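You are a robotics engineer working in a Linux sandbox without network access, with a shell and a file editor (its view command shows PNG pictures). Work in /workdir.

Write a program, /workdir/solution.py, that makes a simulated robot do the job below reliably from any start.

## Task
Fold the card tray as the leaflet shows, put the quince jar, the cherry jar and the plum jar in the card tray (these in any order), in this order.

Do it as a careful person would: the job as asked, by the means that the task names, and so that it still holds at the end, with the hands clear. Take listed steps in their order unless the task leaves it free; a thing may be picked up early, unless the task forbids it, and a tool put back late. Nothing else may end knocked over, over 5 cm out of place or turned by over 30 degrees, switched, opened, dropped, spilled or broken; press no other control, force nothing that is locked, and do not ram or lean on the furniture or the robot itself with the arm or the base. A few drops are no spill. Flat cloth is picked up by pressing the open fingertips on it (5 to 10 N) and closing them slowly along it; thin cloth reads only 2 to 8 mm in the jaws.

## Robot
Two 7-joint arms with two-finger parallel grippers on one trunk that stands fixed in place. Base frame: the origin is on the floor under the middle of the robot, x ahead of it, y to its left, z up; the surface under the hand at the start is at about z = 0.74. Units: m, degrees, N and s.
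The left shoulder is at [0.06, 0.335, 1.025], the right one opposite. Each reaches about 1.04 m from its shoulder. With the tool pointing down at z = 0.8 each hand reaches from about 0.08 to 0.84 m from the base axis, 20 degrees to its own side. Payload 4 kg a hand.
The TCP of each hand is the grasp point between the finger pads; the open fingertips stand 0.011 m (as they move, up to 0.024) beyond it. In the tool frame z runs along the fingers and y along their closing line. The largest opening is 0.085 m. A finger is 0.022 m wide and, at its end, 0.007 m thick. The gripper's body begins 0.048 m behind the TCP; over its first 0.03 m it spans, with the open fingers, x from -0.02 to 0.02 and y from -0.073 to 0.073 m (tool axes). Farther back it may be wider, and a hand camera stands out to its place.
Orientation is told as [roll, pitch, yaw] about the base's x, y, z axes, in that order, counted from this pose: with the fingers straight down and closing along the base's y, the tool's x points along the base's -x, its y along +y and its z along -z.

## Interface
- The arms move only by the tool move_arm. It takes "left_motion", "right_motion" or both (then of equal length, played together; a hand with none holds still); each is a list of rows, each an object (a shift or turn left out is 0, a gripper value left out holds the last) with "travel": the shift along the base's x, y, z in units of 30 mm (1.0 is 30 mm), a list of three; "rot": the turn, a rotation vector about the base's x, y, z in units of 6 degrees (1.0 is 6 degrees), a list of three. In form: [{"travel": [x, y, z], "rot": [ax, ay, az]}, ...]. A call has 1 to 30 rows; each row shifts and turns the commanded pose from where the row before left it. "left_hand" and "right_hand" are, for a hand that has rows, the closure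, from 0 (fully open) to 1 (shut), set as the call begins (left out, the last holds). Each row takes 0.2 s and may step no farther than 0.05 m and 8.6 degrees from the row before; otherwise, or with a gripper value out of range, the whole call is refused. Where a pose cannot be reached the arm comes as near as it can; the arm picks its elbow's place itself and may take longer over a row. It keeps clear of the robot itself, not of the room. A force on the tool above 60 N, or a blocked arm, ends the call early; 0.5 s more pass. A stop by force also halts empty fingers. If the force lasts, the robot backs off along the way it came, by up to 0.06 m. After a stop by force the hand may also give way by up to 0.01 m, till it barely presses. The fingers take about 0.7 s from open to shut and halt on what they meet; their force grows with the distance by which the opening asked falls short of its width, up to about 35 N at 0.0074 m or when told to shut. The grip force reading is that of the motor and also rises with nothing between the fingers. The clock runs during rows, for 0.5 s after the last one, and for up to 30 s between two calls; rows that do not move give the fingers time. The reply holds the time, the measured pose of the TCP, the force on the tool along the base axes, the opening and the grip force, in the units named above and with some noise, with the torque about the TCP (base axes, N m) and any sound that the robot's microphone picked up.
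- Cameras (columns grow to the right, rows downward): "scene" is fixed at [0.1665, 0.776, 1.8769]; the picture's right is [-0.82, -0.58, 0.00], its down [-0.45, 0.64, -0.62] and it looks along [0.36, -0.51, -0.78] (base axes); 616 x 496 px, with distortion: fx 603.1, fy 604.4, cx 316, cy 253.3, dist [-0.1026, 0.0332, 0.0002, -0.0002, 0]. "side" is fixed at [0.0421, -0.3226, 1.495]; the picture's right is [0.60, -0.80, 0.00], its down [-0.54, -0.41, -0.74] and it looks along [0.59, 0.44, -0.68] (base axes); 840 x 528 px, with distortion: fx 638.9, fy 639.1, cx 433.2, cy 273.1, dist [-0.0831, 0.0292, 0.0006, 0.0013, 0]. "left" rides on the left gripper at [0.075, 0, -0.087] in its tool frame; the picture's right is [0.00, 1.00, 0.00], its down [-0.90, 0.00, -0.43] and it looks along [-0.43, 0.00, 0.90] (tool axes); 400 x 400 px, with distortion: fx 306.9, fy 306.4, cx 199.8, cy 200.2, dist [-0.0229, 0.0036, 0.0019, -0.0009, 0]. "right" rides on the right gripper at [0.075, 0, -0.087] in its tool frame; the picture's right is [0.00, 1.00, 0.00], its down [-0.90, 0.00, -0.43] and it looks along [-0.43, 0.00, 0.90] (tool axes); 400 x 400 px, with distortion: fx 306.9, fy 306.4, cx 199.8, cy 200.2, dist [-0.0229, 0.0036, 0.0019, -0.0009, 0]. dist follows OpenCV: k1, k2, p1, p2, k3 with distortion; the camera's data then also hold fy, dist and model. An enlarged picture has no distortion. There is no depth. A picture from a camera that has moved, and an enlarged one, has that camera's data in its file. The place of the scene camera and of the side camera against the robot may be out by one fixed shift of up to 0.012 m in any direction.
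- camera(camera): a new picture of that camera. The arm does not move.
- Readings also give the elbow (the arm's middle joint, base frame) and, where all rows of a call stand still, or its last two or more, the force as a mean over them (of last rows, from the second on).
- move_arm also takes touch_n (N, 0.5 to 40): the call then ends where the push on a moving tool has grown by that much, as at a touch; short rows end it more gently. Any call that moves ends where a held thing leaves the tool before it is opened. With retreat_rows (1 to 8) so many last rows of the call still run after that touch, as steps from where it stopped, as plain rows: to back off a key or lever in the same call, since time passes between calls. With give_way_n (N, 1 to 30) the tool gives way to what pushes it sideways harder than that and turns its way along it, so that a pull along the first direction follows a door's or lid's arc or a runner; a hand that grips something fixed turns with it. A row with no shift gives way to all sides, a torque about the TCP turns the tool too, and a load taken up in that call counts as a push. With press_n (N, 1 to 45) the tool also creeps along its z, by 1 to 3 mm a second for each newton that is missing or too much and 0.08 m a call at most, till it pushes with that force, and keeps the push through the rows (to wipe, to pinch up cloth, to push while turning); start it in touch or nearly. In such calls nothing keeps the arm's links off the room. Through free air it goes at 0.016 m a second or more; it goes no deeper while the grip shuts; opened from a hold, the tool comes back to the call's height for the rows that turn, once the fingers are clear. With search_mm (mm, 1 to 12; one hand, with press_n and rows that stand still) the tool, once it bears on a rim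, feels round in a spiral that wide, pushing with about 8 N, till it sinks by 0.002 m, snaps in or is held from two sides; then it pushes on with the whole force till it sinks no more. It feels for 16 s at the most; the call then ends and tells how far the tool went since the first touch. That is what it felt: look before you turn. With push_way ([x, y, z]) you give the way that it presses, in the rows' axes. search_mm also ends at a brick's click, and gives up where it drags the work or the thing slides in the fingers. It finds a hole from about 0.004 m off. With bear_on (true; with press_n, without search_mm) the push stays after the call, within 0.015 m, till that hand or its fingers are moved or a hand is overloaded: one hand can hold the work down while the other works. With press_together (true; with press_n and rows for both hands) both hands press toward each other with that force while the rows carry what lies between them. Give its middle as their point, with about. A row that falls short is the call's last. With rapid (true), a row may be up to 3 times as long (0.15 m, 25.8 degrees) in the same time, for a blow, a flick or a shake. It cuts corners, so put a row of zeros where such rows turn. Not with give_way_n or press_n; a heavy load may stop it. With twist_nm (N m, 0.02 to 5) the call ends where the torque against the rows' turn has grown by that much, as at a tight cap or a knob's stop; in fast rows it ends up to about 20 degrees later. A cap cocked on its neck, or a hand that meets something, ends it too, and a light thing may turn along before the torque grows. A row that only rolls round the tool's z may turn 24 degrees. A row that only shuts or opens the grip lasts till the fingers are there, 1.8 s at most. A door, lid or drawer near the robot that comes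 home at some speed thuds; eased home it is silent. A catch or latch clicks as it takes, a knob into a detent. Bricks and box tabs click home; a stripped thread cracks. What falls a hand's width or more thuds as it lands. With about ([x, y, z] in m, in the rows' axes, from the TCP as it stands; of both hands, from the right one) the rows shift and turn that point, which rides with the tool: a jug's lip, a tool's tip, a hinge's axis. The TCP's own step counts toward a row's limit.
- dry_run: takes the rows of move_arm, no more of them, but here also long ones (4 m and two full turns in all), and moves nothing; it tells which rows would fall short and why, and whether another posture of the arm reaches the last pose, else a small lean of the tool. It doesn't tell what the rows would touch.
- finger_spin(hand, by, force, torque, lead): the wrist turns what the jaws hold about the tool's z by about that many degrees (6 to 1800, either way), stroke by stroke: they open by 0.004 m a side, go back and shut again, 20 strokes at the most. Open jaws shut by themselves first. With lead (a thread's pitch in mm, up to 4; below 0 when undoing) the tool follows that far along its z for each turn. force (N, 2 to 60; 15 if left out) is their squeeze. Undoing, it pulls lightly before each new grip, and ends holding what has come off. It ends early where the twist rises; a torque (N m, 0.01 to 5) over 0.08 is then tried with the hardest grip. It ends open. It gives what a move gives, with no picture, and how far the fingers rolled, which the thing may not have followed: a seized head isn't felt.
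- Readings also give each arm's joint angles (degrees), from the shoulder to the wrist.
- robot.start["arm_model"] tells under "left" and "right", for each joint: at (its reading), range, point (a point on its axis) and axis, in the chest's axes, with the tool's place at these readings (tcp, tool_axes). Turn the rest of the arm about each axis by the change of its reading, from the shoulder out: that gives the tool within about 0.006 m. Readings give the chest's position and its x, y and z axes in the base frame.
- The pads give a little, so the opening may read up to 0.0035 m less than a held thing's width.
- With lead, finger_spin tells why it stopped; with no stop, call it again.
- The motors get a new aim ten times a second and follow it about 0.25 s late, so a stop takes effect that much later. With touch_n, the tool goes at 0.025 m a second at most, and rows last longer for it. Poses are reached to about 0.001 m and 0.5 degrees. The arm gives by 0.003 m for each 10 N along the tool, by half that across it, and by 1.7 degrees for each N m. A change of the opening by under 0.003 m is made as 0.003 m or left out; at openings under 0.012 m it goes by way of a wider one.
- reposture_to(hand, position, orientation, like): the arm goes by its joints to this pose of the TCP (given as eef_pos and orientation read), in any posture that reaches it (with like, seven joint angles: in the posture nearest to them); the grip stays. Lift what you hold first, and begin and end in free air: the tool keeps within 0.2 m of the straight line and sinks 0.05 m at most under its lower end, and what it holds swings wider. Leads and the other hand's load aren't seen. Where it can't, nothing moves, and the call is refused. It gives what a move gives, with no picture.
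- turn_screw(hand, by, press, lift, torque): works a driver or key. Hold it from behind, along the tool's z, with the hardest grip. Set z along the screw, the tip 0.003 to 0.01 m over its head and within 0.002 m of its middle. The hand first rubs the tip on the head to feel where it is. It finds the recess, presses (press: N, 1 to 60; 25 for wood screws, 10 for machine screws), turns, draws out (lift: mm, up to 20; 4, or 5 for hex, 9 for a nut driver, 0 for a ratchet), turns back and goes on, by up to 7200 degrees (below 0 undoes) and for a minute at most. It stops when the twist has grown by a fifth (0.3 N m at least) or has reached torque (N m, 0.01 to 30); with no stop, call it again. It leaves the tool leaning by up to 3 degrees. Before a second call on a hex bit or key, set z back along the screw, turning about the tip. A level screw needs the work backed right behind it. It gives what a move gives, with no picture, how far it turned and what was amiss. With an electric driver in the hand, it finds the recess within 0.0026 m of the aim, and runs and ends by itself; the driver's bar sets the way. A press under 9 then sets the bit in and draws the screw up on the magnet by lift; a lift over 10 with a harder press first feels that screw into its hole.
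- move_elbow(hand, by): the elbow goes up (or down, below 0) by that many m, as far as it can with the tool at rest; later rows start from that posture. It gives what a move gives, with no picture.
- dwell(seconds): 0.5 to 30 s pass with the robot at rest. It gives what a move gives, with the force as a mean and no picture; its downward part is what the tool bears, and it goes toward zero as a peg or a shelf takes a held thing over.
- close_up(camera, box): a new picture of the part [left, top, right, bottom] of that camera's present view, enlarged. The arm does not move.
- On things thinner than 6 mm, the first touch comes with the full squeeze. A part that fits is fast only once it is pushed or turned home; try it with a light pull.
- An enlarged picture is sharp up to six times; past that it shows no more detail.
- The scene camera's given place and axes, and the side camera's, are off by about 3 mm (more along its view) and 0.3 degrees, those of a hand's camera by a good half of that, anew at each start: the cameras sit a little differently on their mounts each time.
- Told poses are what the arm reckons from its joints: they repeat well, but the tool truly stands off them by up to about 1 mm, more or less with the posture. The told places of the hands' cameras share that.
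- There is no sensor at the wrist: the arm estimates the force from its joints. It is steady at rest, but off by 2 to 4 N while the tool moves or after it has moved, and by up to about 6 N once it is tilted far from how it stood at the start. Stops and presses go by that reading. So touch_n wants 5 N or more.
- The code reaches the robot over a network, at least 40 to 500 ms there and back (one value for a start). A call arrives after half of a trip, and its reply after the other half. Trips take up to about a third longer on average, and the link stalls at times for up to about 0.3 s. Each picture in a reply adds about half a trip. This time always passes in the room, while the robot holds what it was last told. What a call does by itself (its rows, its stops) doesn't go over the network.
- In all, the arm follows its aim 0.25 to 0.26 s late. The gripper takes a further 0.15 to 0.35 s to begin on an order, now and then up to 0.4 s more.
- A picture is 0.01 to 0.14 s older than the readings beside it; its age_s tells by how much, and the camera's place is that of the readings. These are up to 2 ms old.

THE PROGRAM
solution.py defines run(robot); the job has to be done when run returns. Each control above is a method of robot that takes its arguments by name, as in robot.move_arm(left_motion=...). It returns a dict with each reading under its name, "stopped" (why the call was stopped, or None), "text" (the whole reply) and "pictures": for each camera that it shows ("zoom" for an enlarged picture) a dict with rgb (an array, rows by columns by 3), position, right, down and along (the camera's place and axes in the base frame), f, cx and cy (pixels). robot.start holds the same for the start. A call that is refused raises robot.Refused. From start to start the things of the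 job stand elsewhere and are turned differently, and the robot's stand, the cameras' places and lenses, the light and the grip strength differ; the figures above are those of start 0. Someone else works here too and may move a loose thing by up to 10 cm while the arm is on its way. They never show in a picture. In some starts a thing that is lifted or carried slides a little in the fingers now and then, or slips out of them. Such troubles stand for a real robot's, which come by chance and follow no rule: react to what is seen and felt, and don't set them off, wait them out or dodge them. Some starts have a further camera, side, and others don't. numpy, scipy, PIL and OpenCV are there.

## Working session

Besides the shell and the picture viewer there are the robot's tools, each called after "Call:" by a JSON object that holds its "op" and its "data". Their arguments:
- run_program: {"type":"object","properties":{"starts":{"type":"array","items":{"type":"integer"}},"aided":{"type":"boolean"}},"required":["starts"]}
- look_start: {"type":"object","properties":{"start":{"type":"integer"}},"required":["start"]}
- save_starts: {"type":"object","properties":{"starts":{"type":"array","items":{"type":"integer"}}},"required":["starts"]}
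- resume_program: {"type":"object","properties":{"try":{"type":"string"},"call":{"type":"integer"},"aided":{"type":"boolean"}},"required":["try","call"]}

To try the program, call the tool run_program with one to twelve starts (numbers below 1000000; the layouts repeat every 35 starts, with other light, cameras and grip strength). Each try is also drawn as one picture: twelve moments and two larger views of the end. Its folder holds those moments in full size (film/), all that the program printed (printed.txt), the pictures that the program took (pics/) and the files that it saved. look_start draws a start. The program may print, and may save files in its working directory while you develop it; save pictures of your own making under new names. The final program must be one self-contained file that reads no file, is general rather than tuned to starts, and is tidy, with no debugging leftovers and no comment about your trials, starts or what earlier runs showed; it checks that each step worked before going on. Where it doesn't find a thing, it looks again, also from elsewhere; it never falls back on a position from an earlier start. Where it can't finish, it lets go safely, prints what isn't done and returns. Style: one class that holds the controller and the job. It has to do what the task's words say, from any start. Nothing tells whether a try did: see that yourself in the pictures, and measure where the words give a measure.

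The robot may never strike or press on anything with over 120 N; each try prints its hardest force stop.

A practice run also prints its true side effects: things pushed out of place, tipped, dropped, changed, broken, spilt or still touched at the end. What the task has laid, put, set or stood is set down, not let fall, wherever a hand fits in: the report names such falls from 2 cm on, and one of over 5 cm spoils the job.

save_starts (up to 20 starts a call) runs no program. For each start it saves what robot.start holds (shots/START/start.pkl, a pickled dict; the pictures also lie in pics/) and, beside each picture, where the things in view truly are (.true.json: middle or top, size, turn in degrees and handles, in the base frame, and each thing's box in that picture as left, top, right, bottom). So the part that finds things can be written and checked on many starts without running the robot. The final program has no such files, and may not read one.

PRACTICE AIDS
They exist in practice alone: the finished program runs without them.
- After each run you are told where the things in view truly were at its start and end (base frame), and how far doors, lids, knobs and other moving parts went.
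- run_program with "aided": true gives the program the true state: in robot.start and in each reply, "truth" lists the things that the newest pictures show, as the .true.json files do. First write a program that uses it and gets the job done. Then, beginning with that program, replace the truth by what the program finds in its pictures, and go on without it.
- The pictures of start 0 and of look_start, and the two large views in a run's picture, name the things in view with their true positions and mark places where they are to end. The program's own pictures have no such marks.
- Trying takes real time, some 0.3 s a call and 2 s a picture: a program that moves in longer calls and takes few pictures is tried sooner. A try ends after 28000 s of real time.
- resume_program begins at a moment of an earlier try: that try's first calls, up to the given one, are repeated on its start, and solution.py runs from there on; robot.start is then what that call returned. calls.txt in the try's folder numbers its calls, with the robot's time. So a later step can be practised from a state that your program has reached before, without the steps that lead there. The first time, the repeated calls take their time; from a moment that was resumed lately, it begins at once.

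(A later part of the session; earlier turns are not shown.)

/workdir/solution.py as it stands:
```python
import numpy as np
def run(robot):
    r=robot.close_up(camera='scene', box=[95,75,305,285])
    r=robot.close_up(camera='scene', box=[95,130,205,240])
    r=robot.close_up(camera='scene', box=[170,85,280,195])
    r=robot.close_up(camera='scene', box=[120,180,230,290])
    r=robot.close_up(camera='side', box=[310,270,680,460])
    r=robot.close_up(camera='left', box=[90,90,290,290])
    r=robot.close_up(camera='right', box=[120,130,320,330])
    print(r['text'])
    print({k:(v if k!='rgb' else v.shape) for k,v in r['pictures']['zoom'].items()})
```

View /workdir/runs/003_start0/pics/001_zoom.png

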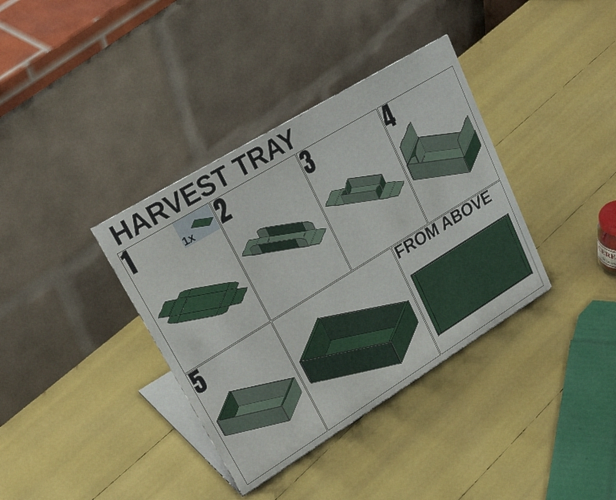

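View /workdir/runs/003_start0/pics/005_zoom.png

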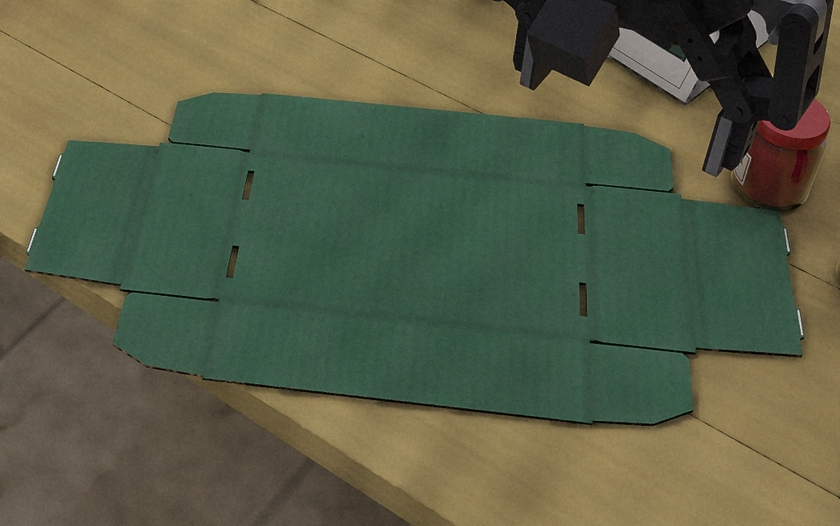

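View /workdir/runs/003_start0/pics/003_zoom.png

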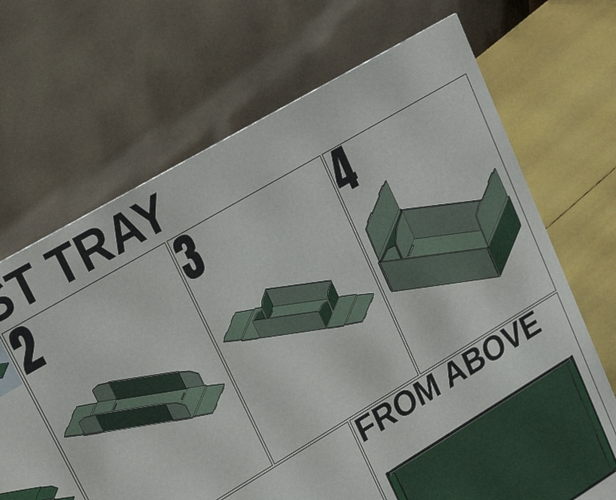

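View /workdir/runs/003_start0/film.png

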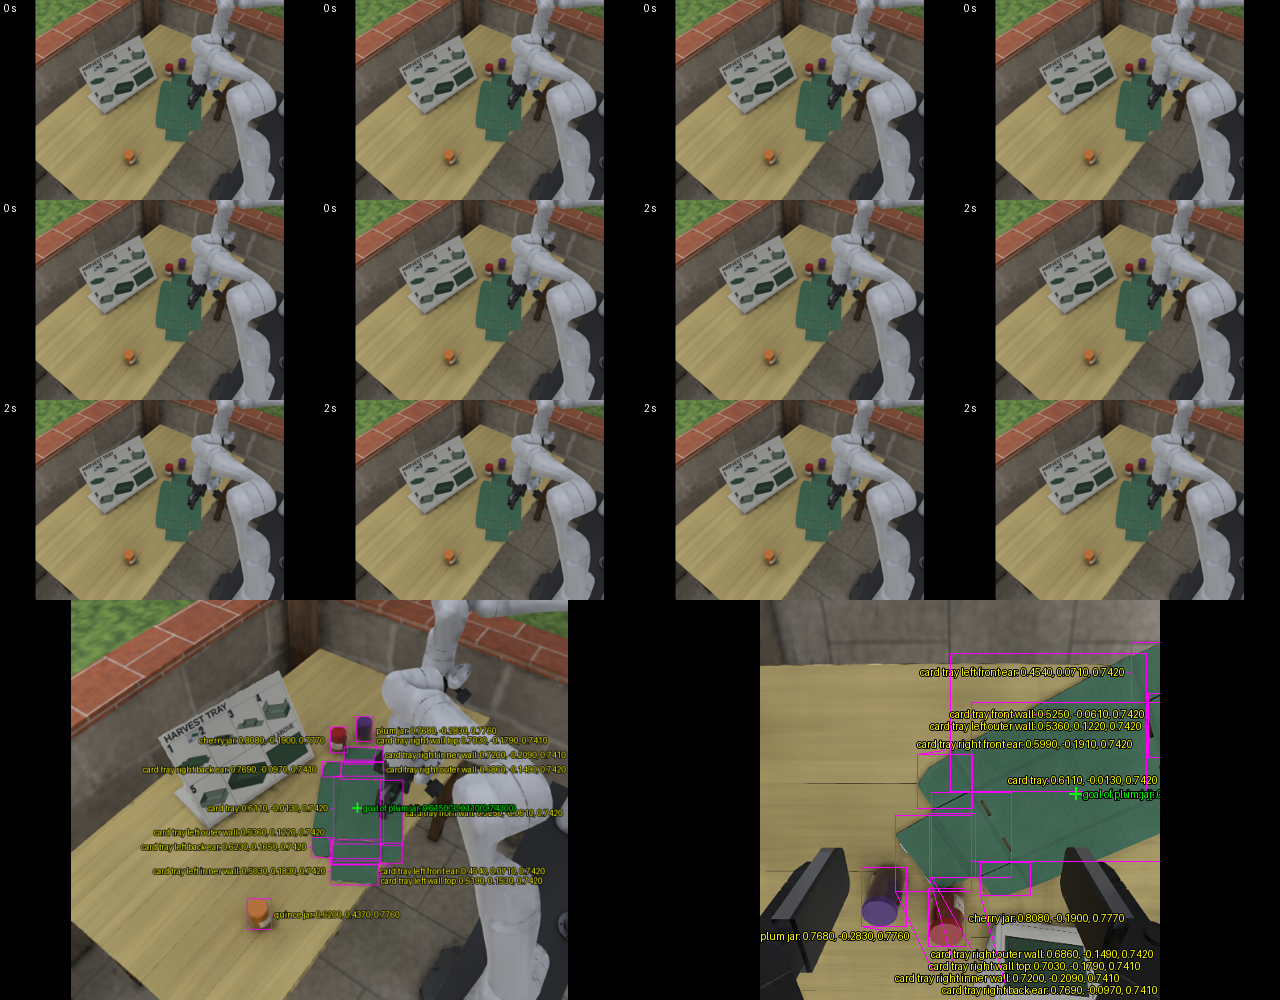

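```bash
cd /workdir; cat > geo.py <<'EOF'
import json,pickle,glob,collections
import numpy as np
acc=collections.defaultdict(list)
for s in range(35):
    T={}
    for f in glob.glob(f'shots/{s}/pics/*.true.json'):
        for r in json.load(open(f))['things']: T[r['name']]=r
    t=T['card tray']; c=np.array(t['centre']); a=np.radians(t['yaw'])
    if 'card tray left inner wall' in T and 'card tray right inner wall' in T:
        d=np.array(T['card tray right inner wall']['centre'])-np.array(T['card tray left inner wall']['centre'])
        a=np.arctan2(d[1],d[0])
    R=np.array([[np.cos(a),np.sin(a),0],[-np.sin(a),np.cos(a),0],[0,0,1]])
    c[2]=0.74
    for n,r in T.items():
        if n.startswith('card tray'):
            for k in ('centre','pivot','top'):
                if k in r: acc[n,k].append(R@(np.array(r[k])-c))
            if 'handles' in r: acc[n,'handle'].append(R@(np.array(r['handles'][0])-c))
    if s==34: print(T['leaflet'])
for k in sorted(acc): print(k,len(acc[k]),np.round(np.mean(acc[k],0)*1000,1),np.round(np.std(acc[k],0)*1000,1))
EOF
python3 geo.py; pip list 2>/dev/null | head -40
```

```text
{'name': 'leaflet', 'centre': [0.863, 0.178, 0.873], 'size': [0.42, 0.193, 0.265], 'yaw': -76.0, 'tilt': 0, 'foot_top_z': [0.74, 1.005], 'box': [97, 273, 404, 405]}
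('card tray', 'centre') 35 [0. 0. 1.] [0.  0.  0.2]
('card tray back wall', 'centre') 25 [-0.  98.2  1. ] [0.5 0.4 0. ]
('card tray back wall', 'pivot') 25 [ 0.1 66.6  1. ] [0.5 0.4 0. ]
('card tray front wall', 'centre') 31 [  0.1 -98.2   1. ] [0.5 0.4 0.2]
('card tray front wall', 'pivot') 31 [  0.1 -66.4   1. ] [0.5 0.4 0.2]
('card tray inside', 'top') 35 [-0.1  4.   3. ] [0.4 0.3 0. ]
('card tray left back ear', 'centre') 28 [-150.    96.7    1. ] [0.4 0.5 0.2]
('card tray left back ear', 'handle') 28 [-174.4   92.8    1. ] [0.5 0.5 0.2]
('card tray left back ear', 'pivot') 28 [-119.9   98.8    1. ] [0.6 0.4 0. ]
('card tray left front ear', 'centre') 28 [-149.9  -96.8    1. ] [0.5 0.4 0.2]
('card tray left front ear', 'handle') 28 [-174.3  -92.8    1. ] [0.6 0.5 0.2]
('card tray left front ear', 'pivot') 28 [-119.9  -98.9    1. ] [0.5 0.5 0.2]
('card tray left inner wall', 'centre') 33 [-2.242e+02  1.000e-01  1.000e+00] [0.4 0.4 0.2]
('card tray left inner wall', 'handle') 33 [-247.4   -0.     1. ] [0.4 0.4 0.2]
('card tray left inner wall', 'pivot') 33 [-1.931e+02  1.000e-01  1.000e+00] [0.4 0.5 0.2]
('card tray left outer wall', 'centre') 34 [-155.1   -0.     1. ] [0.4 0.5 0.2]
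('card tray left outer wall', 'pivot') 34 [-123.3    0.     1. ] [0.5 0.4 0.2]
('card tray left wall top', 'centre') 33 [-1.899e+02  1.000e-01  1.000e+00] [0.4 0.5 0.2]
('card tray left wall top', 'pivot') 33 [-1.863e+02  1.000e-01  1.000e+00] [0.5 0.5 0.2]
('card tray right back ear', 'centre') 31 [149.8  96.9   1. ] [0.5 0.4 0. ]
('card tray right back ear', 'handle') 31 [174.4  93.    1. ] [0.5 0.5 0. ]
('card tray right back ear', 'pivot') 31 [120.   98.9   1. ] [0.4 0.5 0. ]
('card tray right front ear', 'centre') 31 [149.9 -96.6   1. ] [0.4 0.5 0.2]
('card tray right front ear', 'handle') 31 [174.3 -92.6   1. ] [0.6 0.6 0.2]
('card tray right front ear', 'pivot') 31 [119.9 -98.6   1. ] [0.5 0.5 0.2]
('card tray right inner wall', 'centre') 35 [2.241e+02 2.000e-01 1.000e+00] [0.4 0.6 0. ]
('card tray right inner wall', 'handle') 35 [2.473e+02 1.000e-01 1.000e+00] [0.4 0.6 0. ]
('card tray right inner wall', 'pivot') 35 [1.931e+02 1.000e-01 1.000e+00] [0.4 0.6 0. ]
('card tray right outer wall', 'centre') 35 [1.549e+02 1.000e-01 1.000e+00] [0.5 0.6 0.2]
('card tray right outer wall', 'pivot') 35 [123.3   0.    1. ] [0.4 0.5 0.2]
('card tray right wall top', 'centre') 35 [1.898e+02 1.000e-01 1.000e+00] [0.4 0.6 0. ]
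('card tray right wall top', 'pivot') 35 [1.863e+02 1.000e-01 1.000e+00] [0.4 0.5 0. ]
```

View /workdir/view/scenes1.png

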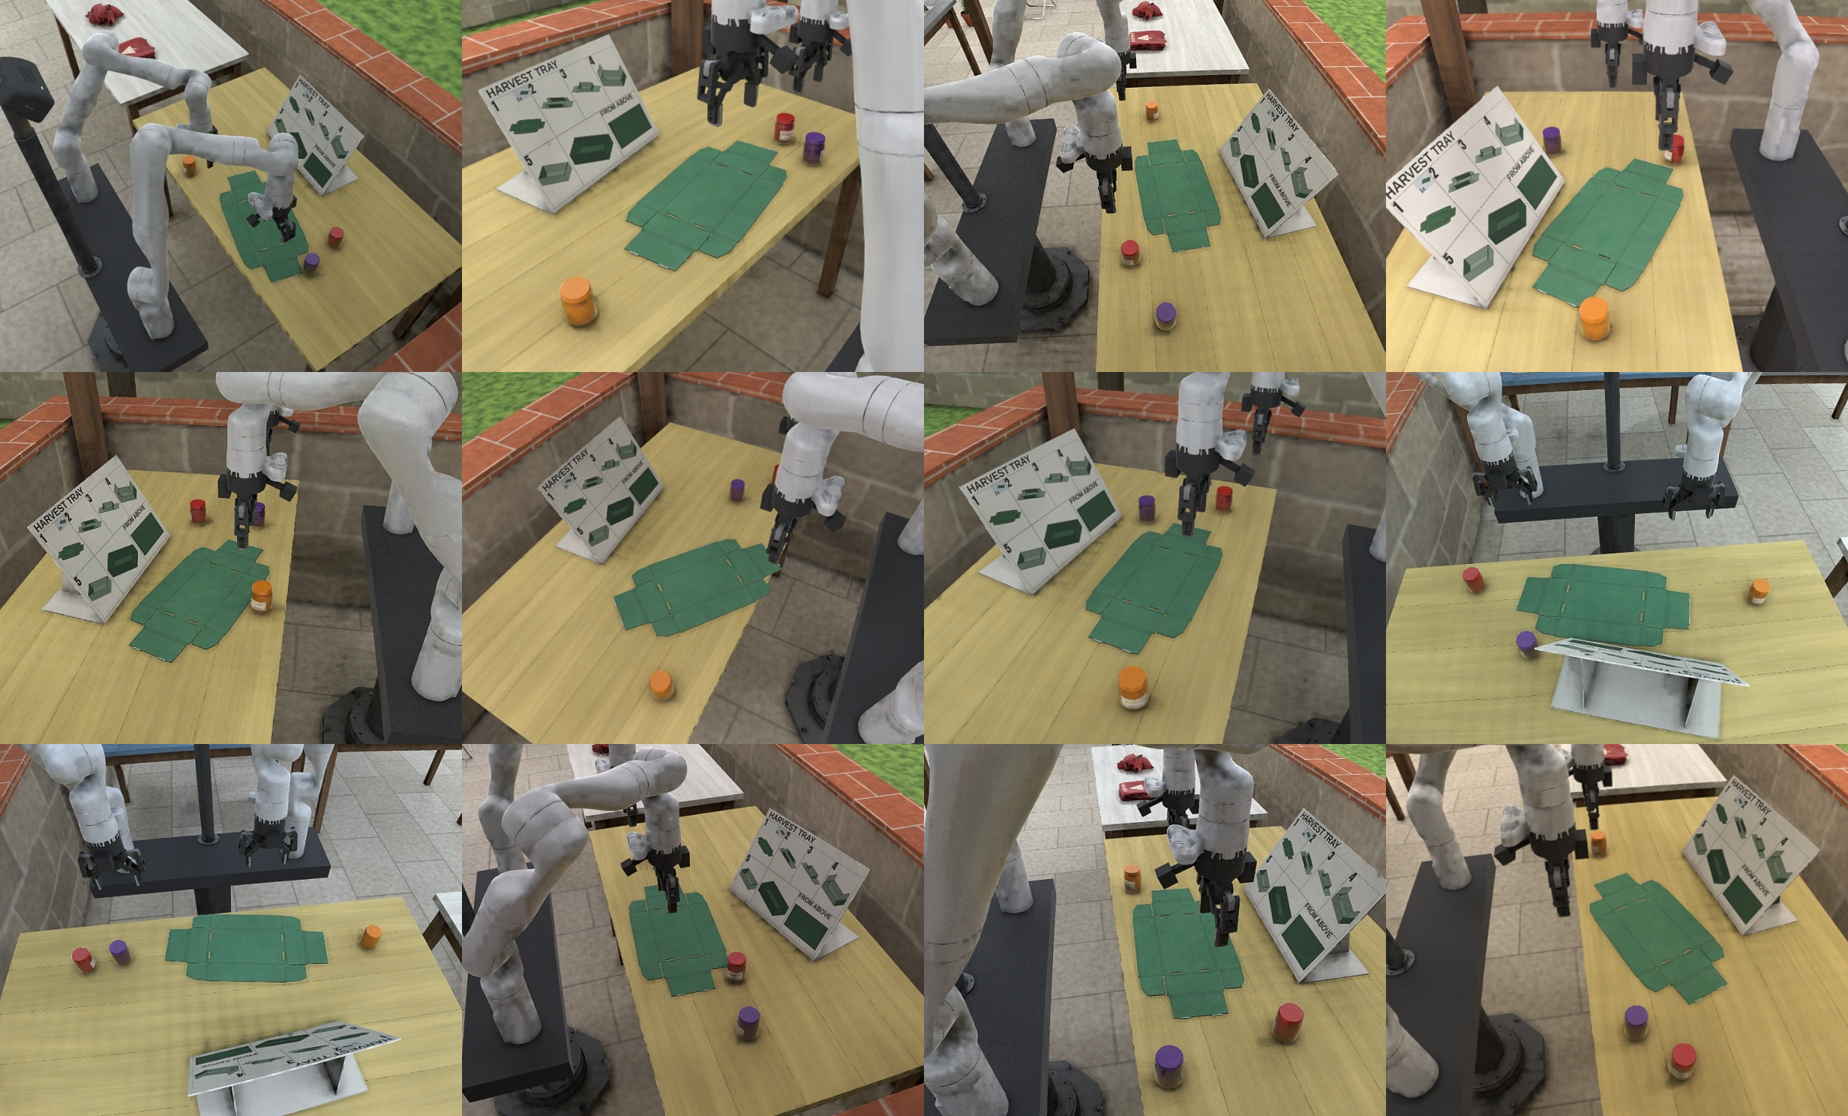

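```bash
mkdir -p /workdir/dev && cd /workdir/dev && cat > lib.py <<'EOF'
import numpy as np, cv2
from scipy.spatial.transform import Rotation as Rot
np.set_printoptions(precision=4, suppress=True, linewidth=200)
R0=np.diag([-1.,1.,-1.])
def rx(a): return Rot.from_euler('x',a,degrees=True).as_matrix()
def ry(a): return Rot.from_euler('y',a,degrees=True).as_matrix()
def rz(a): return Rot.from_euler('z',a,degrees=True).as_matrix()
def ori(rpy): return Rot.from_euler('xyz',rpy,degrees=True).as_matrix()@R0
def rpy(R): return Rot.from_matrix(R@R0).as_euler('xyz',degrees=True)
TABLE=0.74
def tipz(w):
    # how far the fingertips stand beyond the TCP at opening w
    return np.interp(w,[0,0.02,0.04,0.06,0.075,0.085],[0.024,0.0237,0.022,0.0185,0.0145,0.011])
class Dev:
    def __init__(s,robot):
        s.r=robot; s.last=robot.start; s.T={}; s.cmd={}; s.w={}
        s.sync(); s.note(robot.start)
        for h in('left','right'): s.w[h]=s.last[h+'_grip_width']
    def meas(s,h): return np.array(s.last[h+'_eef_pos']),ori(s.last[h+'_orientation'])
    def sync(s,hs=('left','right')):
        for h in hs: s.cmd[h]=s.meas(h)
    def note(s,r):
        t=r.get('truth')
        if t:
            if isinstance(t,dict): t=t['things']
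            s.fresh=set()
            for x in t: s.T[x['name']]=x; s.fresh.add(x['name'])
    def angles(s):
        out=[]
        for n in ['front wall','back wall','left front ear','left back ear','right front ear','right back ear','left outer wall','left wall top','left inner wall','right outer wall','right wall top','right inner wall']:
            x=s.T.get('card tray '+n)
            ab=''.join(w[0] for w in n.split()).upper()
            if x and abs(x['now'])>0.6: out.append(f"{ab}={x['now']:.0f}"+('' if 'card tray '+n in s.fresh else '?'))
        t=s.T.get('card tray')
        if t: out.append(f"| {t['centre']} {t['yaw']} t{t['tilt']}")
        return ' '.join(out)
    def frame(s):
        # tray frame: X across (away from the robot), Y along (to the left), origin on the table
        T=s.T; c=np.array(T['card tray']['centre']); a=T['card tray']['yaw']
        pts=[];loc=[]
        for n,l in [('left outer wall',(0,-123.3)),('right outer wall',(0,123.3)),('front wall',(66.5,0)),('back wall',(-66.5,0))]:
            pass
        a=(a%180)-90
        for A,B,k in [('left inner wall','right inner wall','pivot')]:
            if 'card tray '+A in s.fresh and 'card tray '+B in s.fresh:
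                d=np.array(T['card tray '+A][k])-np.array(T['card tray '+B][k])
                if np.linalg.norm(d)>0.38: a=(np.degrees(np.arctan2(d[1],d[0]))%180)-90
        s.c=np.array([c[0],c[1],TABLE]); s.a=a; s.F=rz(a)
    def P(s,x,y,z): return s.c+s.F@np.array([x,y,z])/1000
    def loc(s,p): return s.F.T@(p-s.c)*1000
    def O(s,yaw=0,tx=0,ty=0):
        # tool turned by yaw; then the wrist leans tx degrees toward +X and ty toward +Y of the tray
        return s.F@rx(-ty)@ry(tx)@rz(yaw)@R0
    def tip(s,h,p,R,off=(0,0)):
        return (p-R@np.array([off[0]/1000,off[1]/1000,tipz(s.w[h])]),R)
    def where(s,h,off=(0,0)):
        p,R=s.meas(h); return s.loc(p+R@np.array([off[0]/1000,off[1]/1000,tipz(s.last[h+'_grip_width'])]))
    def dense(s,h,wps,step,turn):
        p,R=s.cmd[h]; out=[]
        for q,Q in wps:
            rv=Rot.from_matrix(Q@R.T).as_rotvec()
            n=max(1,int(np.ceil(max(np.linalg.norm(q-p)/step,np.degrees(np.linalg.norm(rv))/turn)-1e-6)))
            for i in range(1,n+1): out.append((p+(q-p)*i/n,Rot.from_rotvec(rv*i/n).as_matrix()@R))
            p,R=q,Q
        return out
    def go(s,left=None,right=None,step=0.04,turn=8,lw=None,rw=None,tag='',still=0,**kw):
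        paths={}
        for h,w,g in(('left',left,lw),('right',right,rw)):
            if w is None and g is not None: w=[s.cmd[h]]
            if w is not None:
                if isinstance(w,tuple): w=[w]
                paths[h]=s.dense(h,w,step,turn)
            if g is not None: s.w[h]=g
        n=max(map(len,paths.values()))+still
        for h in paths: paths[h]+= [paths[h][-1]]*(n-len(paths[h]))
        for i in range(0,n,30):
            a=dict(kw)
            for h,g in(('left',lw),('right',rw)):
                if h not in paths: continue
                rows=[];p,R=s.cmd[h]
                for q,Q in paths[h][i:i+30]:
                    rows.append({'travel':((q-p)/0.03).tolist(),'rot':(np.degrees(Rot.from_matrix(Q@R.T).as_rotvec())/6).tolist()}); p,R=q,Q
                a[h+'_motion']=rows; s.cmd[h]=(p,R)
                if g is not None: a[h+'_hand']=float(np.clip(1-g/0.085,0,1))
            r=s.r.move_arm(**a); s.last=r; s.note(r); s.n=getattr(s,'n',0)+1
            s.show(tag,paths)
            if r['stopped'] or 'press_n' in kw or 'give_way_n' in kw:
                s.sync(paths)
            if r['stopped']: break
        return r
    def show(s,tag,hs=('left','right')):
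        r=s.last; o=f"[{getattr(s,'n',0)}] {tag} "
        for h in hs:
            p,R=s.meas(h); e=s.F.T@(p-s.cmd[h][0])*1000; er=np.degrees(Rot.from_matrix(R@s.cmd[h][1].T).magnitude())
            o+=f"{h[0].upper()} tip{np.round(s.where(h),1)} e{np.round(e,1)},{er:.1f} F{np.round(s.F.T@np.array(r[h+'_contact_force']),1)} w{r[h+'_grip_width']*1000:.1f} "
        extra=[l for l in r['text'].split('\n') if not l.startswith(('left_','right_','time_s','chest'))]
        print(o,s.angles(),r['stopped'] or '',*extra)
    def zoom(s,cam,p,size):
        c=s.r.start['pictures'][cam] if cam in('scene','side') else s.last['pictures'][cam]
        d=p-np.array(c['position']); z=d@c['along']; u=c['cx']+c['f']*(d@c['right'])/z; v=c['cy']+c['f']*(d@c['down'])/z
        h=size*c['f']/z/2; H,W=c['rgb'].shape[:2]; k=W/H
        s.n=getattr(s,'n',0)+1
        r=s.r.close_up(camera=cam,box=[int(max(0,u-h*k)),int(max(0,v-h)),int(min(W,u+h*k)),int(min(H,v+h))]); s.note(r); return r
EOF
cat > e1.py <<'EOF'
def run(robot):
    d=Dev(robot); d.frame(); print(d.c,d.a)
    d.w['left']=0; d.w['right']=0
    RL=d.O(0,0,25); RR=d.O(0,0,0)
    r=d.go(left=d.tip('left',d.P(0,85,60),RL),right=d.tip('right',d.P(-140,-70,60),RR),lw=0,rw=0,tag='above')
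    print(r['text'],list(r['pictures']))
    d.go(left=d.tip('left',d.P(0,85,12),RL),right=d.tip('right',d.P(-146,-70,10),RR),tag='low')
    d.go(left=d.tip('left',d.P(0,85,-5),RL),step=0.002,touch_n=6,tag='touch')
    d.go(left=d.cmd['left'],still=4,press_n=15,bear_on=True,tag='bear')
    d.go(right=d.tip('right',d.P(-146,-70,-5),RR),step=0.002,touch_n=5,tag='touch')
    z=d.where('right')[2]
    d.zoom('scene',d.P(-100,0,40),0.3); d.zoom('side',d.P(-100,0,40),0.3)
    for k in range(4):
        d.go(right=d.tip('right',d.P(-146,-70,z+0.5*k),RR),still=3,tag='rise')
    d.show('both')
EOF
cat > mk.sh <<'EOF'
#!/bin/bash
cd /workdir/dev; cat lib.py $1 > ../solution.py
EOF
chmod +x mk.sh; ./mk.sh e1.py
```

```text
(no output)
```

Call:
{"op": "run_program", "data": {"starts": [20], "aided": true}}

```text
start 20: the program ran to its end; ended at 16 s after 11 calls; force stops 0; side effects: harvest is still touched; picture: runs/004_start20/film.png
truly, at the start (base frame, m): card tray middle [0.498, 0.08, 0.741], turned -98.0 degrees; quince jar middle [0.54, 0.473, 0.776], turned -148.0 degrees; card tray inside top [0.502, 0.08, 0.743], turned -98.0 degrees; cherry jar middle [0.515, -0.421, 0.776], turned -160.0 degrees; plum jar middle [0.5, -0.311, 0.776], turned -101.0 degrees; card tray front wall middle [0.401, 0.095, 0.741], turned to 0.0 degrees (shut 90.0, open 0.0); card tray left front ear middle [0.424, 0.243, 0.741], turned to 0.0 degrees (shut 90.0, open 0.0); card tray left outer wall middle [0.52, 0.234, 0.741], turned to 0.0 degrees (shut 90.0, open 0.0); card tray right inner wall middle [0.465, -0.141, 0.741], turned to 0.0 degrees (shut 90.0, open 0.0); card tray left wall top middle [0.525, 0.268, 0.741], turned to 0.0 degrees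 (shut 90.0, open 0.0); card tray right wall top middle [0.47, -0.108, 0.741], turned to 0.0 degrees (shut 90.0, open 0.0); card tray back wall middle [0.595, 0.066, 0.741], turned to 0.0 degrees (shut 90.0, open 0.0); card tray left inner wall middle [0.53, 0.302, 0.741], turned to 0.0 degrees (shut 90.0, open 0.0); card tray left back ear middle [0.615, 0.215, 0.741], turned to 0.0 degrees (shut 90.0, open 0.0); card tray right outer wall middle [0.475, -0.073, 0.741], turned to 0.0 degrees (shut 90.0, open 0.0); card tray right front ear middle [0.38, -0.054, 0.741], turned to 0.0 degrees (shut 90.0, open 0.0)
truly, at the end (base frame, m): card tray middle [0.498, 0.08, 0.741], turned -98.0 degrees; quince jar middle [0.54, 0.473, 0.776], turned -148.0 degrees; card tray inside top [0.502, 0.079, 0.743], turned -98.0 degrees; cherry jar middle [0.515, -0.421, 0.776], turned -160.0 degrees; plum jar middle [0.5, -0.311, 0.776], turned -101.0 degrees; card tray left outer wall middle [0.521, 0.233, 0.742], turned to 0.0 degrees (shut 90.0, open 0.0); card tray front wall middle [0.401, 0.094, 0.742], turned to 0.0 degrees (shut 90.0, open 0.0); card tray right front ear middle [0.381, -0.055, 0.742], turned to 0.0 degrees (shut 90.0, open 0.0); card tray left wall top middle [0.526, 0.268, 0.742], turned to -0.0 degrees (shut 90.0, open 0.0); card tray left back ear middle [0.615, 0.214, 0.742], turned to 0.0 degrees (shut 90.0, open 0.0); card tray left front ear middle [0.424, 0.242, 0.742], turned to 0.0 degrees (shut 90.0, open 0.0); card tray left inner wall middle [0.531, 0.302, 0.742], turned to -0.0 degrees (shut 90.0, open 0.0); card tray back wall middle [0.595, 0.066, 0.742], turned to 0.0 degrees (shut 90.0, open 0.0); card tray right outer wall middle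 [0.476, -0.074, 0.741], turned to -0.0 degrees (shut 90.0, open 0.0); card tray right wall top middle [0.471, -0.108, 0.741], turned to 0.0 degrees (shut 90.0, open 0.0); card tray right inner wall middle [0.466, -0.142, 0.741], turned to -0.0 degrees (shut 90.0, open 0.0)
truly, parts that move: card tray front wall turns from 90 (shut) to 0 (open) degrees: 0 at the start, 0 to 0 on the way, 0 at the end; card tray left front ear turns from 90 (shut) to 0 (open) degrees: 0 at the start, 0 to 0 on the way, 0 at the end; card tray left outer wall turns from 90 (shut) to 0 (open) degrees: 0 at the start, 0 to 0 on the way, 0 at the end; card tray right inner wall turns from 90 (shut) to 0 (open) degrees: 0 at the start, 0 to 0 on the way, -0 at the end; card tray left wall top turns from 90 (shut) to 0 (open) degrees: 0 at the start, 0 to 0 on the way, -0 at the end; card tray right wall top turns from 90 (shut) to 0 (open) degrees: 0 at the start, 0 to 0 on the way, 0 at the end; card tray back wall turns from 90 (shut) to 0 (open) degrees: 0 at the start, 0 to 0 on the way, 0 at the end; card tray left inner wall turns from 90 (shut) to 0 (open) degrees: 0 at the start, 0 to 0 on the way, -0 at the end
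.0001, 0.0], [-0.0001, 1.0, 0.0], [0.0, 0.0, 1.0]] []
[2] low L tip[ 0.3 84.7 12.1] e[ 0.2 -0.2  0. ],0.2 F[0.9 0.9 3.2] w0.0 R tip[-145.7  -70.4    9.2] e[ 0.4 -0.4 -0.8],0.3 F[ 0.8 -0.4  0.2] w0.0  | [0.498, 0.08, 0.741] -98.0 t0  left joints allow a turn about the tool's z of: [50.0, -360.0] right joints allow a turn about the tool's z of: [350.0, -110.0]
[3] touch L tip[ 0.5 85.4  4.5] e[0.4 0.4 9.4],0.3 F[1.7 0.4 5. ] w0.0  | [0.498, 0.08, 0.741] -98.0 t0 stopped in row 7 (left hand): the force on the tool changed by as much as was asked; the commanded pose now lies on the row's line, as far along as the tool got left joints allow a turn about the tool's z of: [50.0, -360.0] stopped in row 7 (left hand): the force on the tool changed by as much as was asked; the commanded pose now lies on the row's line, as far along as the tool got
[4] bear L tip[ 1.  84.8  3.4] e[ 0.4 -0.6 -1. ],0.2 F[ 0.1  5.2 14.2] w0.0  | [0.498, 0.08, 0.741] -98.0 t0  left joints allow a turn about the tool's z of: [50.0, -360.0]
[5] touch R tip[-145.6  -69.9    0.5] e[0.4 0.1 5.5],0.1 F[-0.7 -1.1  0.2] w0.0  | [0.498, 0.08, 0.741] -98.0 t0 stopped in row 7 (right hand): the force on the tool changed by as much as was asked; the commanded pose now lies on the row's line, as far along as the tool got right joints allow a turn about the tool's z of: [350.0, -110.0] stopped in row 7 (right hand): the force on the tool changed by as much as was asked; the commanded pose now lies on the row's line, as far along as the tool got
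[8] rise R tip[-146.   -70.7    0.9] e[ 0.  -0.7  0.4],0.1 F[-0.  -0.6 -0.7] w0.0  | [0.498, 0.08, 0.741] -98.0 t0  right joints allow a turn about the tool's z of: [350.0, -110.0]
[9] rise R tip[-146.   -70.8    0.8] e[ 0.  -0.8 -0.2],0.1 F[-0.  -0.6 -0.7] w0.0  | [0.498, 0.08, 0.741] -98.0 t0  right joints allow a turn about the tool's z of: [350.0, -110.0]
[10] rise R tip[-146.   -70.8    1.6] e[ 0.  -0.8  0.1],0.1 F[ 0.7 -0.5 -0.4] w0.0  | [0.498, 0.08, 0.741] -98.0 t0  right joints allow a turn about the tool's z of: [350.0, -110.0]
[11] rise R tip[-146.   -70.9    1.6] e[ 0.  -0.9 -0.4],0.1 F[ 0.6 -0.5 -0.4] w0.0  | [0.498, 0.08, 0.741] -98.0 t0  right joints allow a turn about the tool's z of: [350.0, -110.0]
[11] both L tip[ 1.  84.6  3.4] e[ 0.  -0.1 -0.1],0.1 F[ 0.1  4.1 14.1] w0.0 R tip[-146.   -70.9    1.6] e[ 0.  -0.9 -0.4],0.1 F[ 0.6 -0.5 -0.4] w0.0  | [0.498, 0.08, 0.741] -98.0 t0  right joints allow a turn about the tool's z of: [350.0, -110.0]
```

```bash
cd /workdir; head -c 1800 runs/004_start20/printed.txt; ls runs/004_start20/pics; cat runs/004_start20/calls.txt
```

```text
[0.498 0.08  0.74 ] -8.339976065723533
[1] above L tip[ 0.3 84.9 60.1] e[ 0.2 -0.   0. ],0.3 F[1.3 2.3 2.6] w0.0 R tip[-139.7  -70.1   59.2] e[ 0.4 -0.1 -0.8],0.1 F[-0.2 -0.4 -0.3] w0.0  | [0.498, 0.08, 0.741] -98.0 t0  left joints allow a turn about the tool's z of: [50.0, -360.0] right joints allow a turn about the tool's z of: [350.0, -110.0]
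time_s: 2.8
left_eef_pos: [0.512, 0.1741, 0.8218]
left_orientation: [-25.2, -0.2, -8.4]
left_contact_force: [1.6, 2.1, 2.6]
left_ft_torque: [-0.08, 0.18, 0.04]
left_grip_width: 0.0
left_gripper_force: 23.0
left_joint angles: [-27.4, 53.0, -51.6, 99.2, 20.3, 42.3, 163.7]
left_elbow: [0.352, 0.4899, 1.2819]
right_eef_pos: [0.3497, 0.0309, 0.8232]
right_orientation: [-0.1, 0.1, -8.3]
right_contact_force: [-0.3, -0.4, -0.3]
right_ft_torque: [0.04, -0.13, -0.05]
right_grip_width: 0.0
right_gripper_force: 23.5
right_joint angles: [22.8, 46.0, -46.1, 99.6, 40.6, 52.7, 85.5]
right_elbow: [0.339, -0.2199, 1.3199]
left joints allow a turn about the tool's z of: [50.0, -360.0]
right joints allow a turn about the tool's z of: [350.0, -110.0]
chest position: [-0.0001, 0.0, 1.0247]
chest axes: [[1.0, 0.0001, 0.0], [-0.0001, 1.0, 0.0], [0.0, 0.0, 1.0]] []
[2] low L tip[ 0.3 84.7 12.1] e[ 0.2 -0.2  0. ],0.2 F[0.9 0.9 3.2] w0.0 R tip[-145.7  -70.4    9.2] e[ 0.4 -0.4 -0.8],0.3 F[ 0.8 -0.4  0.2] w0.0  | [0.498, 0.08, 0.741] -98.0 t0  left joints allow a turn about the tool's z of: [50.0, -360.0] right joints allow a turn about the tool's z of: [350.0, -110.0]
[3] touch L tip[ 0.5 85.4  4.5] e[0.4 0.4 9.4],0.3 F[1.7 0.4 5. ] w0.0  | [0.498, 0.08, 0.741] -98.0 t0 stopped in row 7 (left hand): the force on the tool changed by as much as was asked; the commanded pose now lies on the row's line, as far along as the tool got left joints allow a turn ab000_left.json
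000_left.png
000_right.json
000_right.png
000_scene.json
000_scene.png
000_side.json
000_side.png
007_zoom.json
007_zoom.png
008_zoom.json
008_zoom.png
1 2.8 s move_arm
2 4.0 s move_arm
3 6.1 s move_arm
4 7.8 s move_arm
5 9.8 s move_arm
6 10.0 s close_up
7 10.2 s close_up
8 11.8 s move_arm
9 13.2 s move_arm
10 14.7 s move_arm
11 16.1 s move_arm
```

View /workdir/runs/004_start20/pics/007_zoom.png

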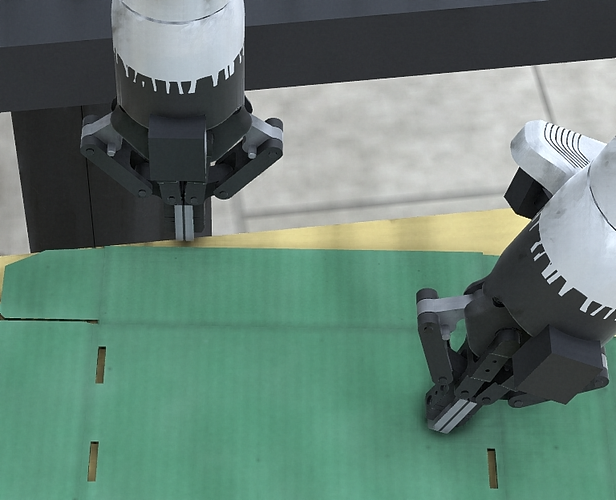

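```bash
cd /workdir/dev && python3 - <<'EOF'
s=open('lib.py').read()
s=s.replace("""        extra=[l for l in r['text'].split('\\n') if not l.startswith(('left_','right_','time_s','chest'))]
        print(o,s.angles(),r['stopped'] or '',*extra)""","""        extra=[l for l in r['text'].split('\\n') if not l.startswith(('left_','right_','time_s','chest','left joints','right joints','stopped in'))]
        log(o,s.angles(),(r['stopped'] or '').split(';')[0].replace('the force on the tool changed by as much as was asked','touch'),*extra)""")
s=s.replace("TABLE=0.74\n","TABLE=0.74\ndef log(*a):\n    with open('log.txt','a') as f: print(*a,file=f)\n")
s=s.replace("""if t: out.append(f"| {t['centre']} {t['yaw']} t{t['tilt']}")""","""if t: out.append(f"|{np.round(s.loc(np.array(t['centre']))).astype(int)} a{(t['yaw']%180)-90-s.a:.0f} t{t['tilt']}")""")
open('lib.py','w').write(s)
EOF
cat > e2.py <<'EOF'
def run(robot):
    d=Dev(robot); d.frame(); log(d.c,d.a)
    d.w['left']=0; d.w['right']=0
    RL=d.O(0,0,25); RR=d.O(0,0,0)
    r=d.go(left=d.tip('left',d.P(0,95,60),RL),right=d.tip('right',d.P(0,-70,60),RR),lw=0,rw=0,tag='above')
    d.go(left=d.tip('left',d.P(0,95,10),RL),right=d.tip('right',d.P(0,-70,8),RR),tag='low')
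    d.go(left=d.cmd['left'],still=4,press_n=20,bear_on=True,tag='bear')
    for z in [5,4,3,2,1,0,-1,-2]:
        d.go(right=d.tip('right',d.P(0,-70,z),RR),still=3,tag=f'card {z}')
    d.go(right=[d.tip('right',d.P(0,-70,10),RR),d.tip('right',d.P(146,-70,10),RR)],tag='over')
    for z in [3,2,1,0,-1,-2,-3,0.5]:
        d.go(right=d.tip('right',d.P(146,-70,z),RR),still=3,tag=f'table {z}')
    for x in [143,142,141,140,139,138]:
        d.go(right=d.tip('right',d.P(x,-70,0.5),RR),still=3,tag=f'edge {x}')
    for a in [2,4,7,10,15,20,25,30]:
        R=60.5
        d.go(right=d.tip('right',d.P(66.5+11+R*np.cos(np.radians(a)),-70,0.5+R*np.sin(np.radians(a))),RR),still=2,tag=f'arc {a}')
    d.zoom('scene',d.P(100,0,40),0.3); d.zoom('side',d.P(100,0,40),0.3)
    d.show('both')
EOF
./mk.sh e2.py
```

```text
(no output)
```

Call:
{"op": "run_program", "data": {"starts": [20], "aided": true}}

```text
start 20: the program ran to its end; ended at 51 s after 36 calls; force stops 0; side effects: harvest is still touched; picture: runs/005_start20/film.png
truly, at the start (base frame, m): card tray middle [0.498, 0.08, 0.741], turned -98.0 degrees; quince jar middle [0.54, 0.473, 0.776], turned -148.0 degrees; card tray inside top [0.502, 0.08, 0.743], turned -98.0 degrees; cherry jar middle [0.515, -0.421, 0.776], turned -160.0 degrees; plum jar middle [0.5, -0.311, 0.776], turned -101.0 degrees; card tray front wall middle [0.401, 0.095, 0.741], turned to 0.0 degrees (shut 90.0, open 0.0); card tray left front ear middle [0.424, 0.243, 0.741], turned to 0.0 degrees (shut 90.0, open 0.0); card tray left outer wall middle [0.52, 0.234, 0.741], turned to 0.0 degrees (shut 90.0, open 0.0); card tray right inner wall middle [0.465, -0.141, 0.741], turned to 0.0 degrees (shut 90.0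, open 0.0); card tray left wall top middle [0.525, 0.268, 0.741], turned to 0.0 degrees (shut 90.0, open 0.0); card tray right wall top middle [0.47, -0.108, 0.741], turned to 0.0 degrees (shut 90.0, open 0.0); card tray back wall middle [0.595, 0.066, 0.741], turned to 0.0 degrees (shut 90.0, open 0.0); card tray left inner wall middle [0.53, 0.302, 0.741], turned to 0.0 degrees (shut 90.0, open 0.0); card tray left back ear middle [0.615, 0.215, 0.741], turned to 0.0 degrees (shut 90.0, open 0.0); card tray right outer wall middle [0.475, -0.073, 0.741], turned to 0.0 degrees (shut 90.0, open 0.0); card tray right front ear middle [0.38, -0.054, 0.741], turned to 0.0 degrees (shut 90.0, open 0.0)
truly, at the end (base frame, m): card tray middle [0.496, 0.078, 0.741], turned -99.0 degrees; quince jar middle [0.54, 0.473, 0.776], turned -148.0 degrees; card tray inside top [0.5, 0.078, 0.743], turned -99.0 degrees; cherry jar middle [0.515, -0.421, 0.776], turned -160.0 degrees; plum jar middle [0.5, -0.311, 0.776], turned -101.0 degrees; card tray left outer wall middle [0.521, 0.231, 0.742], turned to 0.0 degrees (shut 90.0, open 0.0); card tray left wall top middle [0.527, 0.266, 0.742], turned to -0.0 degrees (shut 90.0, open 0.0); card tray back wall middle [0.593, 0.063, 0.742], turned to 1.3 degrees (shut 90.0, open 0.0); card tray right back ear middle [0.568, -0.085, 0.742], turned to 0.0 degrees (shut 90.0, open 0.0); card tray left back ear middle [0.616, 0.211, 0.742], turned to 0.0 degrees (shut 90.0, open 0.0); card tray left front ear middle [0.425, 0.242, 0.742], turned to 0.0 degrees (shut 90.0, open 0.0); card tray left inner wall middle [0.532, 0.3, 0.742], turned to -0.0 degrees (shut 90.0, open 0.0); card tray front wall middle [0.4, 0.094, 0.742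], turned to 0.0 degrees (shut 90.0, open 0.0); card tray right outer wall middle [0.472, -0.075, 0.741], turned to -0.0 degrees (shut 90.0, open 0.0); card tray right wall top middle [0.466, -0.109, 0.741], turned to 0.0 degrees (shut 90.0, open 0.0); card tray right inner wall middle [0.46, -0.143, 0.741], turned to -0.0 degrees (shut 90.0, open 0.0)
truly, parts that move: card tray front wall turns from 90 (shut) to 0 (open) degrees: 0 at the start, 0 to 0 on the way, 0 at the end; card tray left front ear turns from 90 (shut) to 0 (open) degrees: 0 at the start, 0 to 0 on the way, 0 at the end; card tray left outer wall turns from 90 (shut) to 0 (open) degrees: 0 at the start, 0 to 0 on the way, 0 at the end; card tray right inner wall turns from 90 (shut) to 0 (open) degrees: 0 at the start, 0 to 0 on the way, -0 at the end; card tray left wall top turns from 90 (shut) to 0 (open) degrees: 0 at the start, 0 to 0 on the way, -0 at the end; card tray right wall top turns from 90 (shut) to 0 (open) degrees: 0 at the start, 0 to 0 on the way, 0 at the end; card tray back wall turns from 90 (shut) to 0 (open) degrees: 0 at the start, 0 to 1.6 on the way, 1.3 at the end; card tray left inner wall turns from 90 (shut) to 0 (open) degrees: 0 at the start, 0 to 0 on the way, -0 at the end
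```

```bash
cd /workdir; cat > last.sh <<'EOF'
#!/bin/bash
ls -d /workdir/runs/*/ | sort | tail -1
EOF
chmod +x last.sh; D=$(./last.sh); echo $D; ls $D; cat $D/log.txt
```

```text
/workdir/runs/005_start20/
calls.txt
film
film.png
log.txt
pics
printed.txt
solution.py
[0.498 0.08  0.74 ] -8.339976065723533
[1] above L tip[-0.1 95.1 60.4] e[-0.2  0.   0.4],0.4 F[1.4 1.7 2.4] w0.0 R tip[  0.3 -70.1  60.7] e[ 0.3 -0.2  0.7],0.3 F[-0.5  0.2 -0.4] w0.0  |[0 0 1] a0 t0 
[2] low L tip[ 0.1 94.9  9.9] e[ 0.1 -0.1 -0.1],0.1 F[0.5 0.5 2.3] w0.0 R tip[  0.1 -69.1   8.4] e[0.  0.8 0.4],0.3 F[ 0.2 -0.3 -0.5] w0.0  |[0 0 1] a0 t0 
[3] bear L tip[ 0.7 92.3  3.4] e[ 0.7 -2.9 -6.6],0.4 F[-2.3  6.8 17.9] w0.0  |[0 0 1] a0 t0 
[4] card 5 R tip[ -0.9 -69.5   4.9] e[-0.9  0.4 -0.1],0.3 F[ 0.4 -0.1  0.3] w0.0  |[ 0 -1  1] a0 t0 
[5] card 4 R tip[ -0.9 -69.7   4. ] e[-1.   0.2  0. ],0.3 F[ 0.5 -0.5  0.4] w0.0  |[ 0 -1  1] a0 t0 
[6] card 3 R tip[ -0.3 -69.4   3.6] e[-0.4  0.5  0.6],0.4 F[ 0.9 -0.3  1.3] w0.0  |[ 0 -1  1] a0 t0 
[7] card 2 R tip[ -0.4 -69.5   3.5] e[-0.5  0.4  1.5],0.4 F[ 0.6 -1.   3.8] w0.0  |[ 0 -1  1] a0 t0 
[8] card 1 R tip[ -0.4 -69.5   3.4] e[-0.5  0.4  2.4],0.4 F[ 0.1 -1.6  5.6] w0.0  |[ 0 -1  1] a0 t0 
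[9] card 0 R tip[ -0.4 -69.5   3.4] e[-0.5  0.4  3.4],0.4 F[-0.2 -2.1  7.4] w0.0  |[ 0 -1  1] a0 t0 
[10] card -1 R tip[ -0.4 -69.5   3.4] e[-0.5  0.4  4.4],0.4 F[-0.7 -2.6  9.2] w0.0  |[ 0 -1  1] a0 t0 
[11] card -2 R tip[ -0.4 -69.5   3.3] e[-0.5  0.4  5.3],0.4 F[-1.  -3.2 11. ] w0.0  |[ 0 -1  1] a0 t0 
[12] over R tip[144.7 -69.4   9.2] e[-1.1  0.6 -0.8],0.4 F[ 0.4 -0.  -0.4] w0.0  |[ 0 -1  1] a0 t0 
[13] table 3 R tip[145.3 -69.8   3.2] e[-0.7  0.2  0.2],0.3 F[1.3 0.9 0.2] w0.0  |[ 0 -1  1] a0 t0 
[14] table 2 R tip[145.  -69.7   2.4] e[-1.   0.3  0.4],0.3 F[1.2 0.9 0.2] w0.0  |[ 0 -1  1] a0 t0 
[15] table 1 R tip[145.5 -69.5   0.9] e[-0.5  0.5 -0.1],0.3 F[1.1 1.2 0.2] w0.0  |[ 0 -1  1] a0 t0 
[16] table 0 R tip[145.2 -69.5   0.9] e[-0.8  0.5  0.9],0.3 F[1.5 1.4 1.7] w0.0  |[ 0 -1  1] a0 t0 
[17] table -1 R tip[145.3 -69.5   0.9] e[-0.8  0.5  1.9],0.3 F[0.9 0.7 3.4] w0.0  |[ 0 -1  1] a0 t0 
[18] table -2 R tip[145.3 -69.5   0.9] e[-0.8  0.5  2.9],0.3 F[0.4 0.3 4.8] w0.0  |[ 0 -1  1] a0 t0 
[19] table -3 R tip[145.2 -69.4   0.9] e[-0.8  0.6  3.9],0.3 F[-0.1 -0.1  6.3] w0.0  |[ 0 -1  1] a0 t0 
[20] table 0.5 R tip[145.2 -69.5   0.9] e[-0.8  0.5  0.4],0.3 F[1.5 1.  2.2] w0.0  |[ 0 -1  1] a0 t0 
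[21] edge 143 R tip[142.9 -69.6   0.9] e[-0.1  0.4  0.4],0.3 F[2.  0.2 0.8] w0.0  |[ 0 -1  1] a0 t0 
[22] edge 142 R tip[141.8 -69.5   0.7] e[-0.2  0.5  0.2],0.3 F[1.8 0.6 0.9] w0.0  |[ 0 -1  1] a0 t0 
[23] edge 141 R tip[141.1 -69.7   0.6] e[0.1 0.3 0.1],0.3 F[2.  0.5 0.6] w0.0  |[ 0 -1  1] a0 t0 
[24] edge 140 R tip[140.8 -69.7   0.6] e[0.8 0.3 0.1],0.3 F[3.5 0.8 0.1] w0.0  |[ 0 -1  1] a0 t0 
[25] edge 139 R tip[140.1 -70.    0.8] e[ 1.  -0.   0.3],0.4 F[4.1 0.4 0.2] w0.0  |[ 0 -1  1] a-1 t0 
[26] edge 138 R tip[139.6 -70.6   0.8] e[ 1.5 -0.6  0.3],0.4 F[4.6 0.2 0.8] w0.0  |[ 0 -1  1] a-1 t0 
[27] arc 2 R tip[138.6 -71.    0.8] e[ 0.6 -1.  -1.8],0.4 F[ 4.1 -0.4 -0.8] w0.0  |[-1 -1  1] a-1 t0 
[28] arc 4 R tip[138.4 -71.4   2.8] e[ 0.6 -1.4 -1.9],0.3 F[ 3.7  0.1 -1.2] w0.0  BW=2 |[-1 -1  1] a-1 t0 
[29] arc 7 R tip[136.7 -70.4   7.3] e[-0.8 -0.4 -0.6],0.3 F[ 1.8 -0.3 -0.8] w0.0  BW=1 |[-2 -1  1] a-1 t0 
[30] arc 10 R tip[136.9 -70.4  11. ] e[-0.2 -0.4 -0. ],0.3 F[ 1.8 -2.4 -0.7] w0.0  BW=1 |[-2 -1  1] a-1 t0 
[31] arc 15 R tip[135.2 -69.7  16.3] e[-0.7  0.3  0.1],0.3 F[ 1.6 -0.7 -1. ] w0.0  BW=1 |[-2 -2  1] a-1 t0 
[32] arc 20 R tip[133.5 -69.8  21. ] e[-0.8  0.2 -0.2],0.3 F[ 1.8  0.5 -1.4] w0.0  BW=1 |[-2 -2  1] a-1 t0 
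[33] arc 25 R tip[131.3 -70.3  26.4] e[-1.  -0.3  0.3],0.3 F[ 1.2 -0.6 -0.7] w0.0  BW=1 |[-2 -2  1] a-1 t0 
[34] arc 30 R tip[129.1 -70.3  30.9] e[-0.8 -0.3  0.2],0.3 F[ 1.1 -0.  -0.8] w0.0  BW=1 |[-2 -2  1] a-1 t0 
[36] both L tip[ 1.  90.6  3.3] e[ 0.2 -1.6 -0.1],0.2 F[-2.8  4.4 19.8] w0.0 R tip[129.1 -70.3  30.9] e[-0.8 -0.3  0.2],0.3 F[ 1.1 -0.  -0.8] w0.0  BW=1 |[-2 -2  1] a-1 t0 
```

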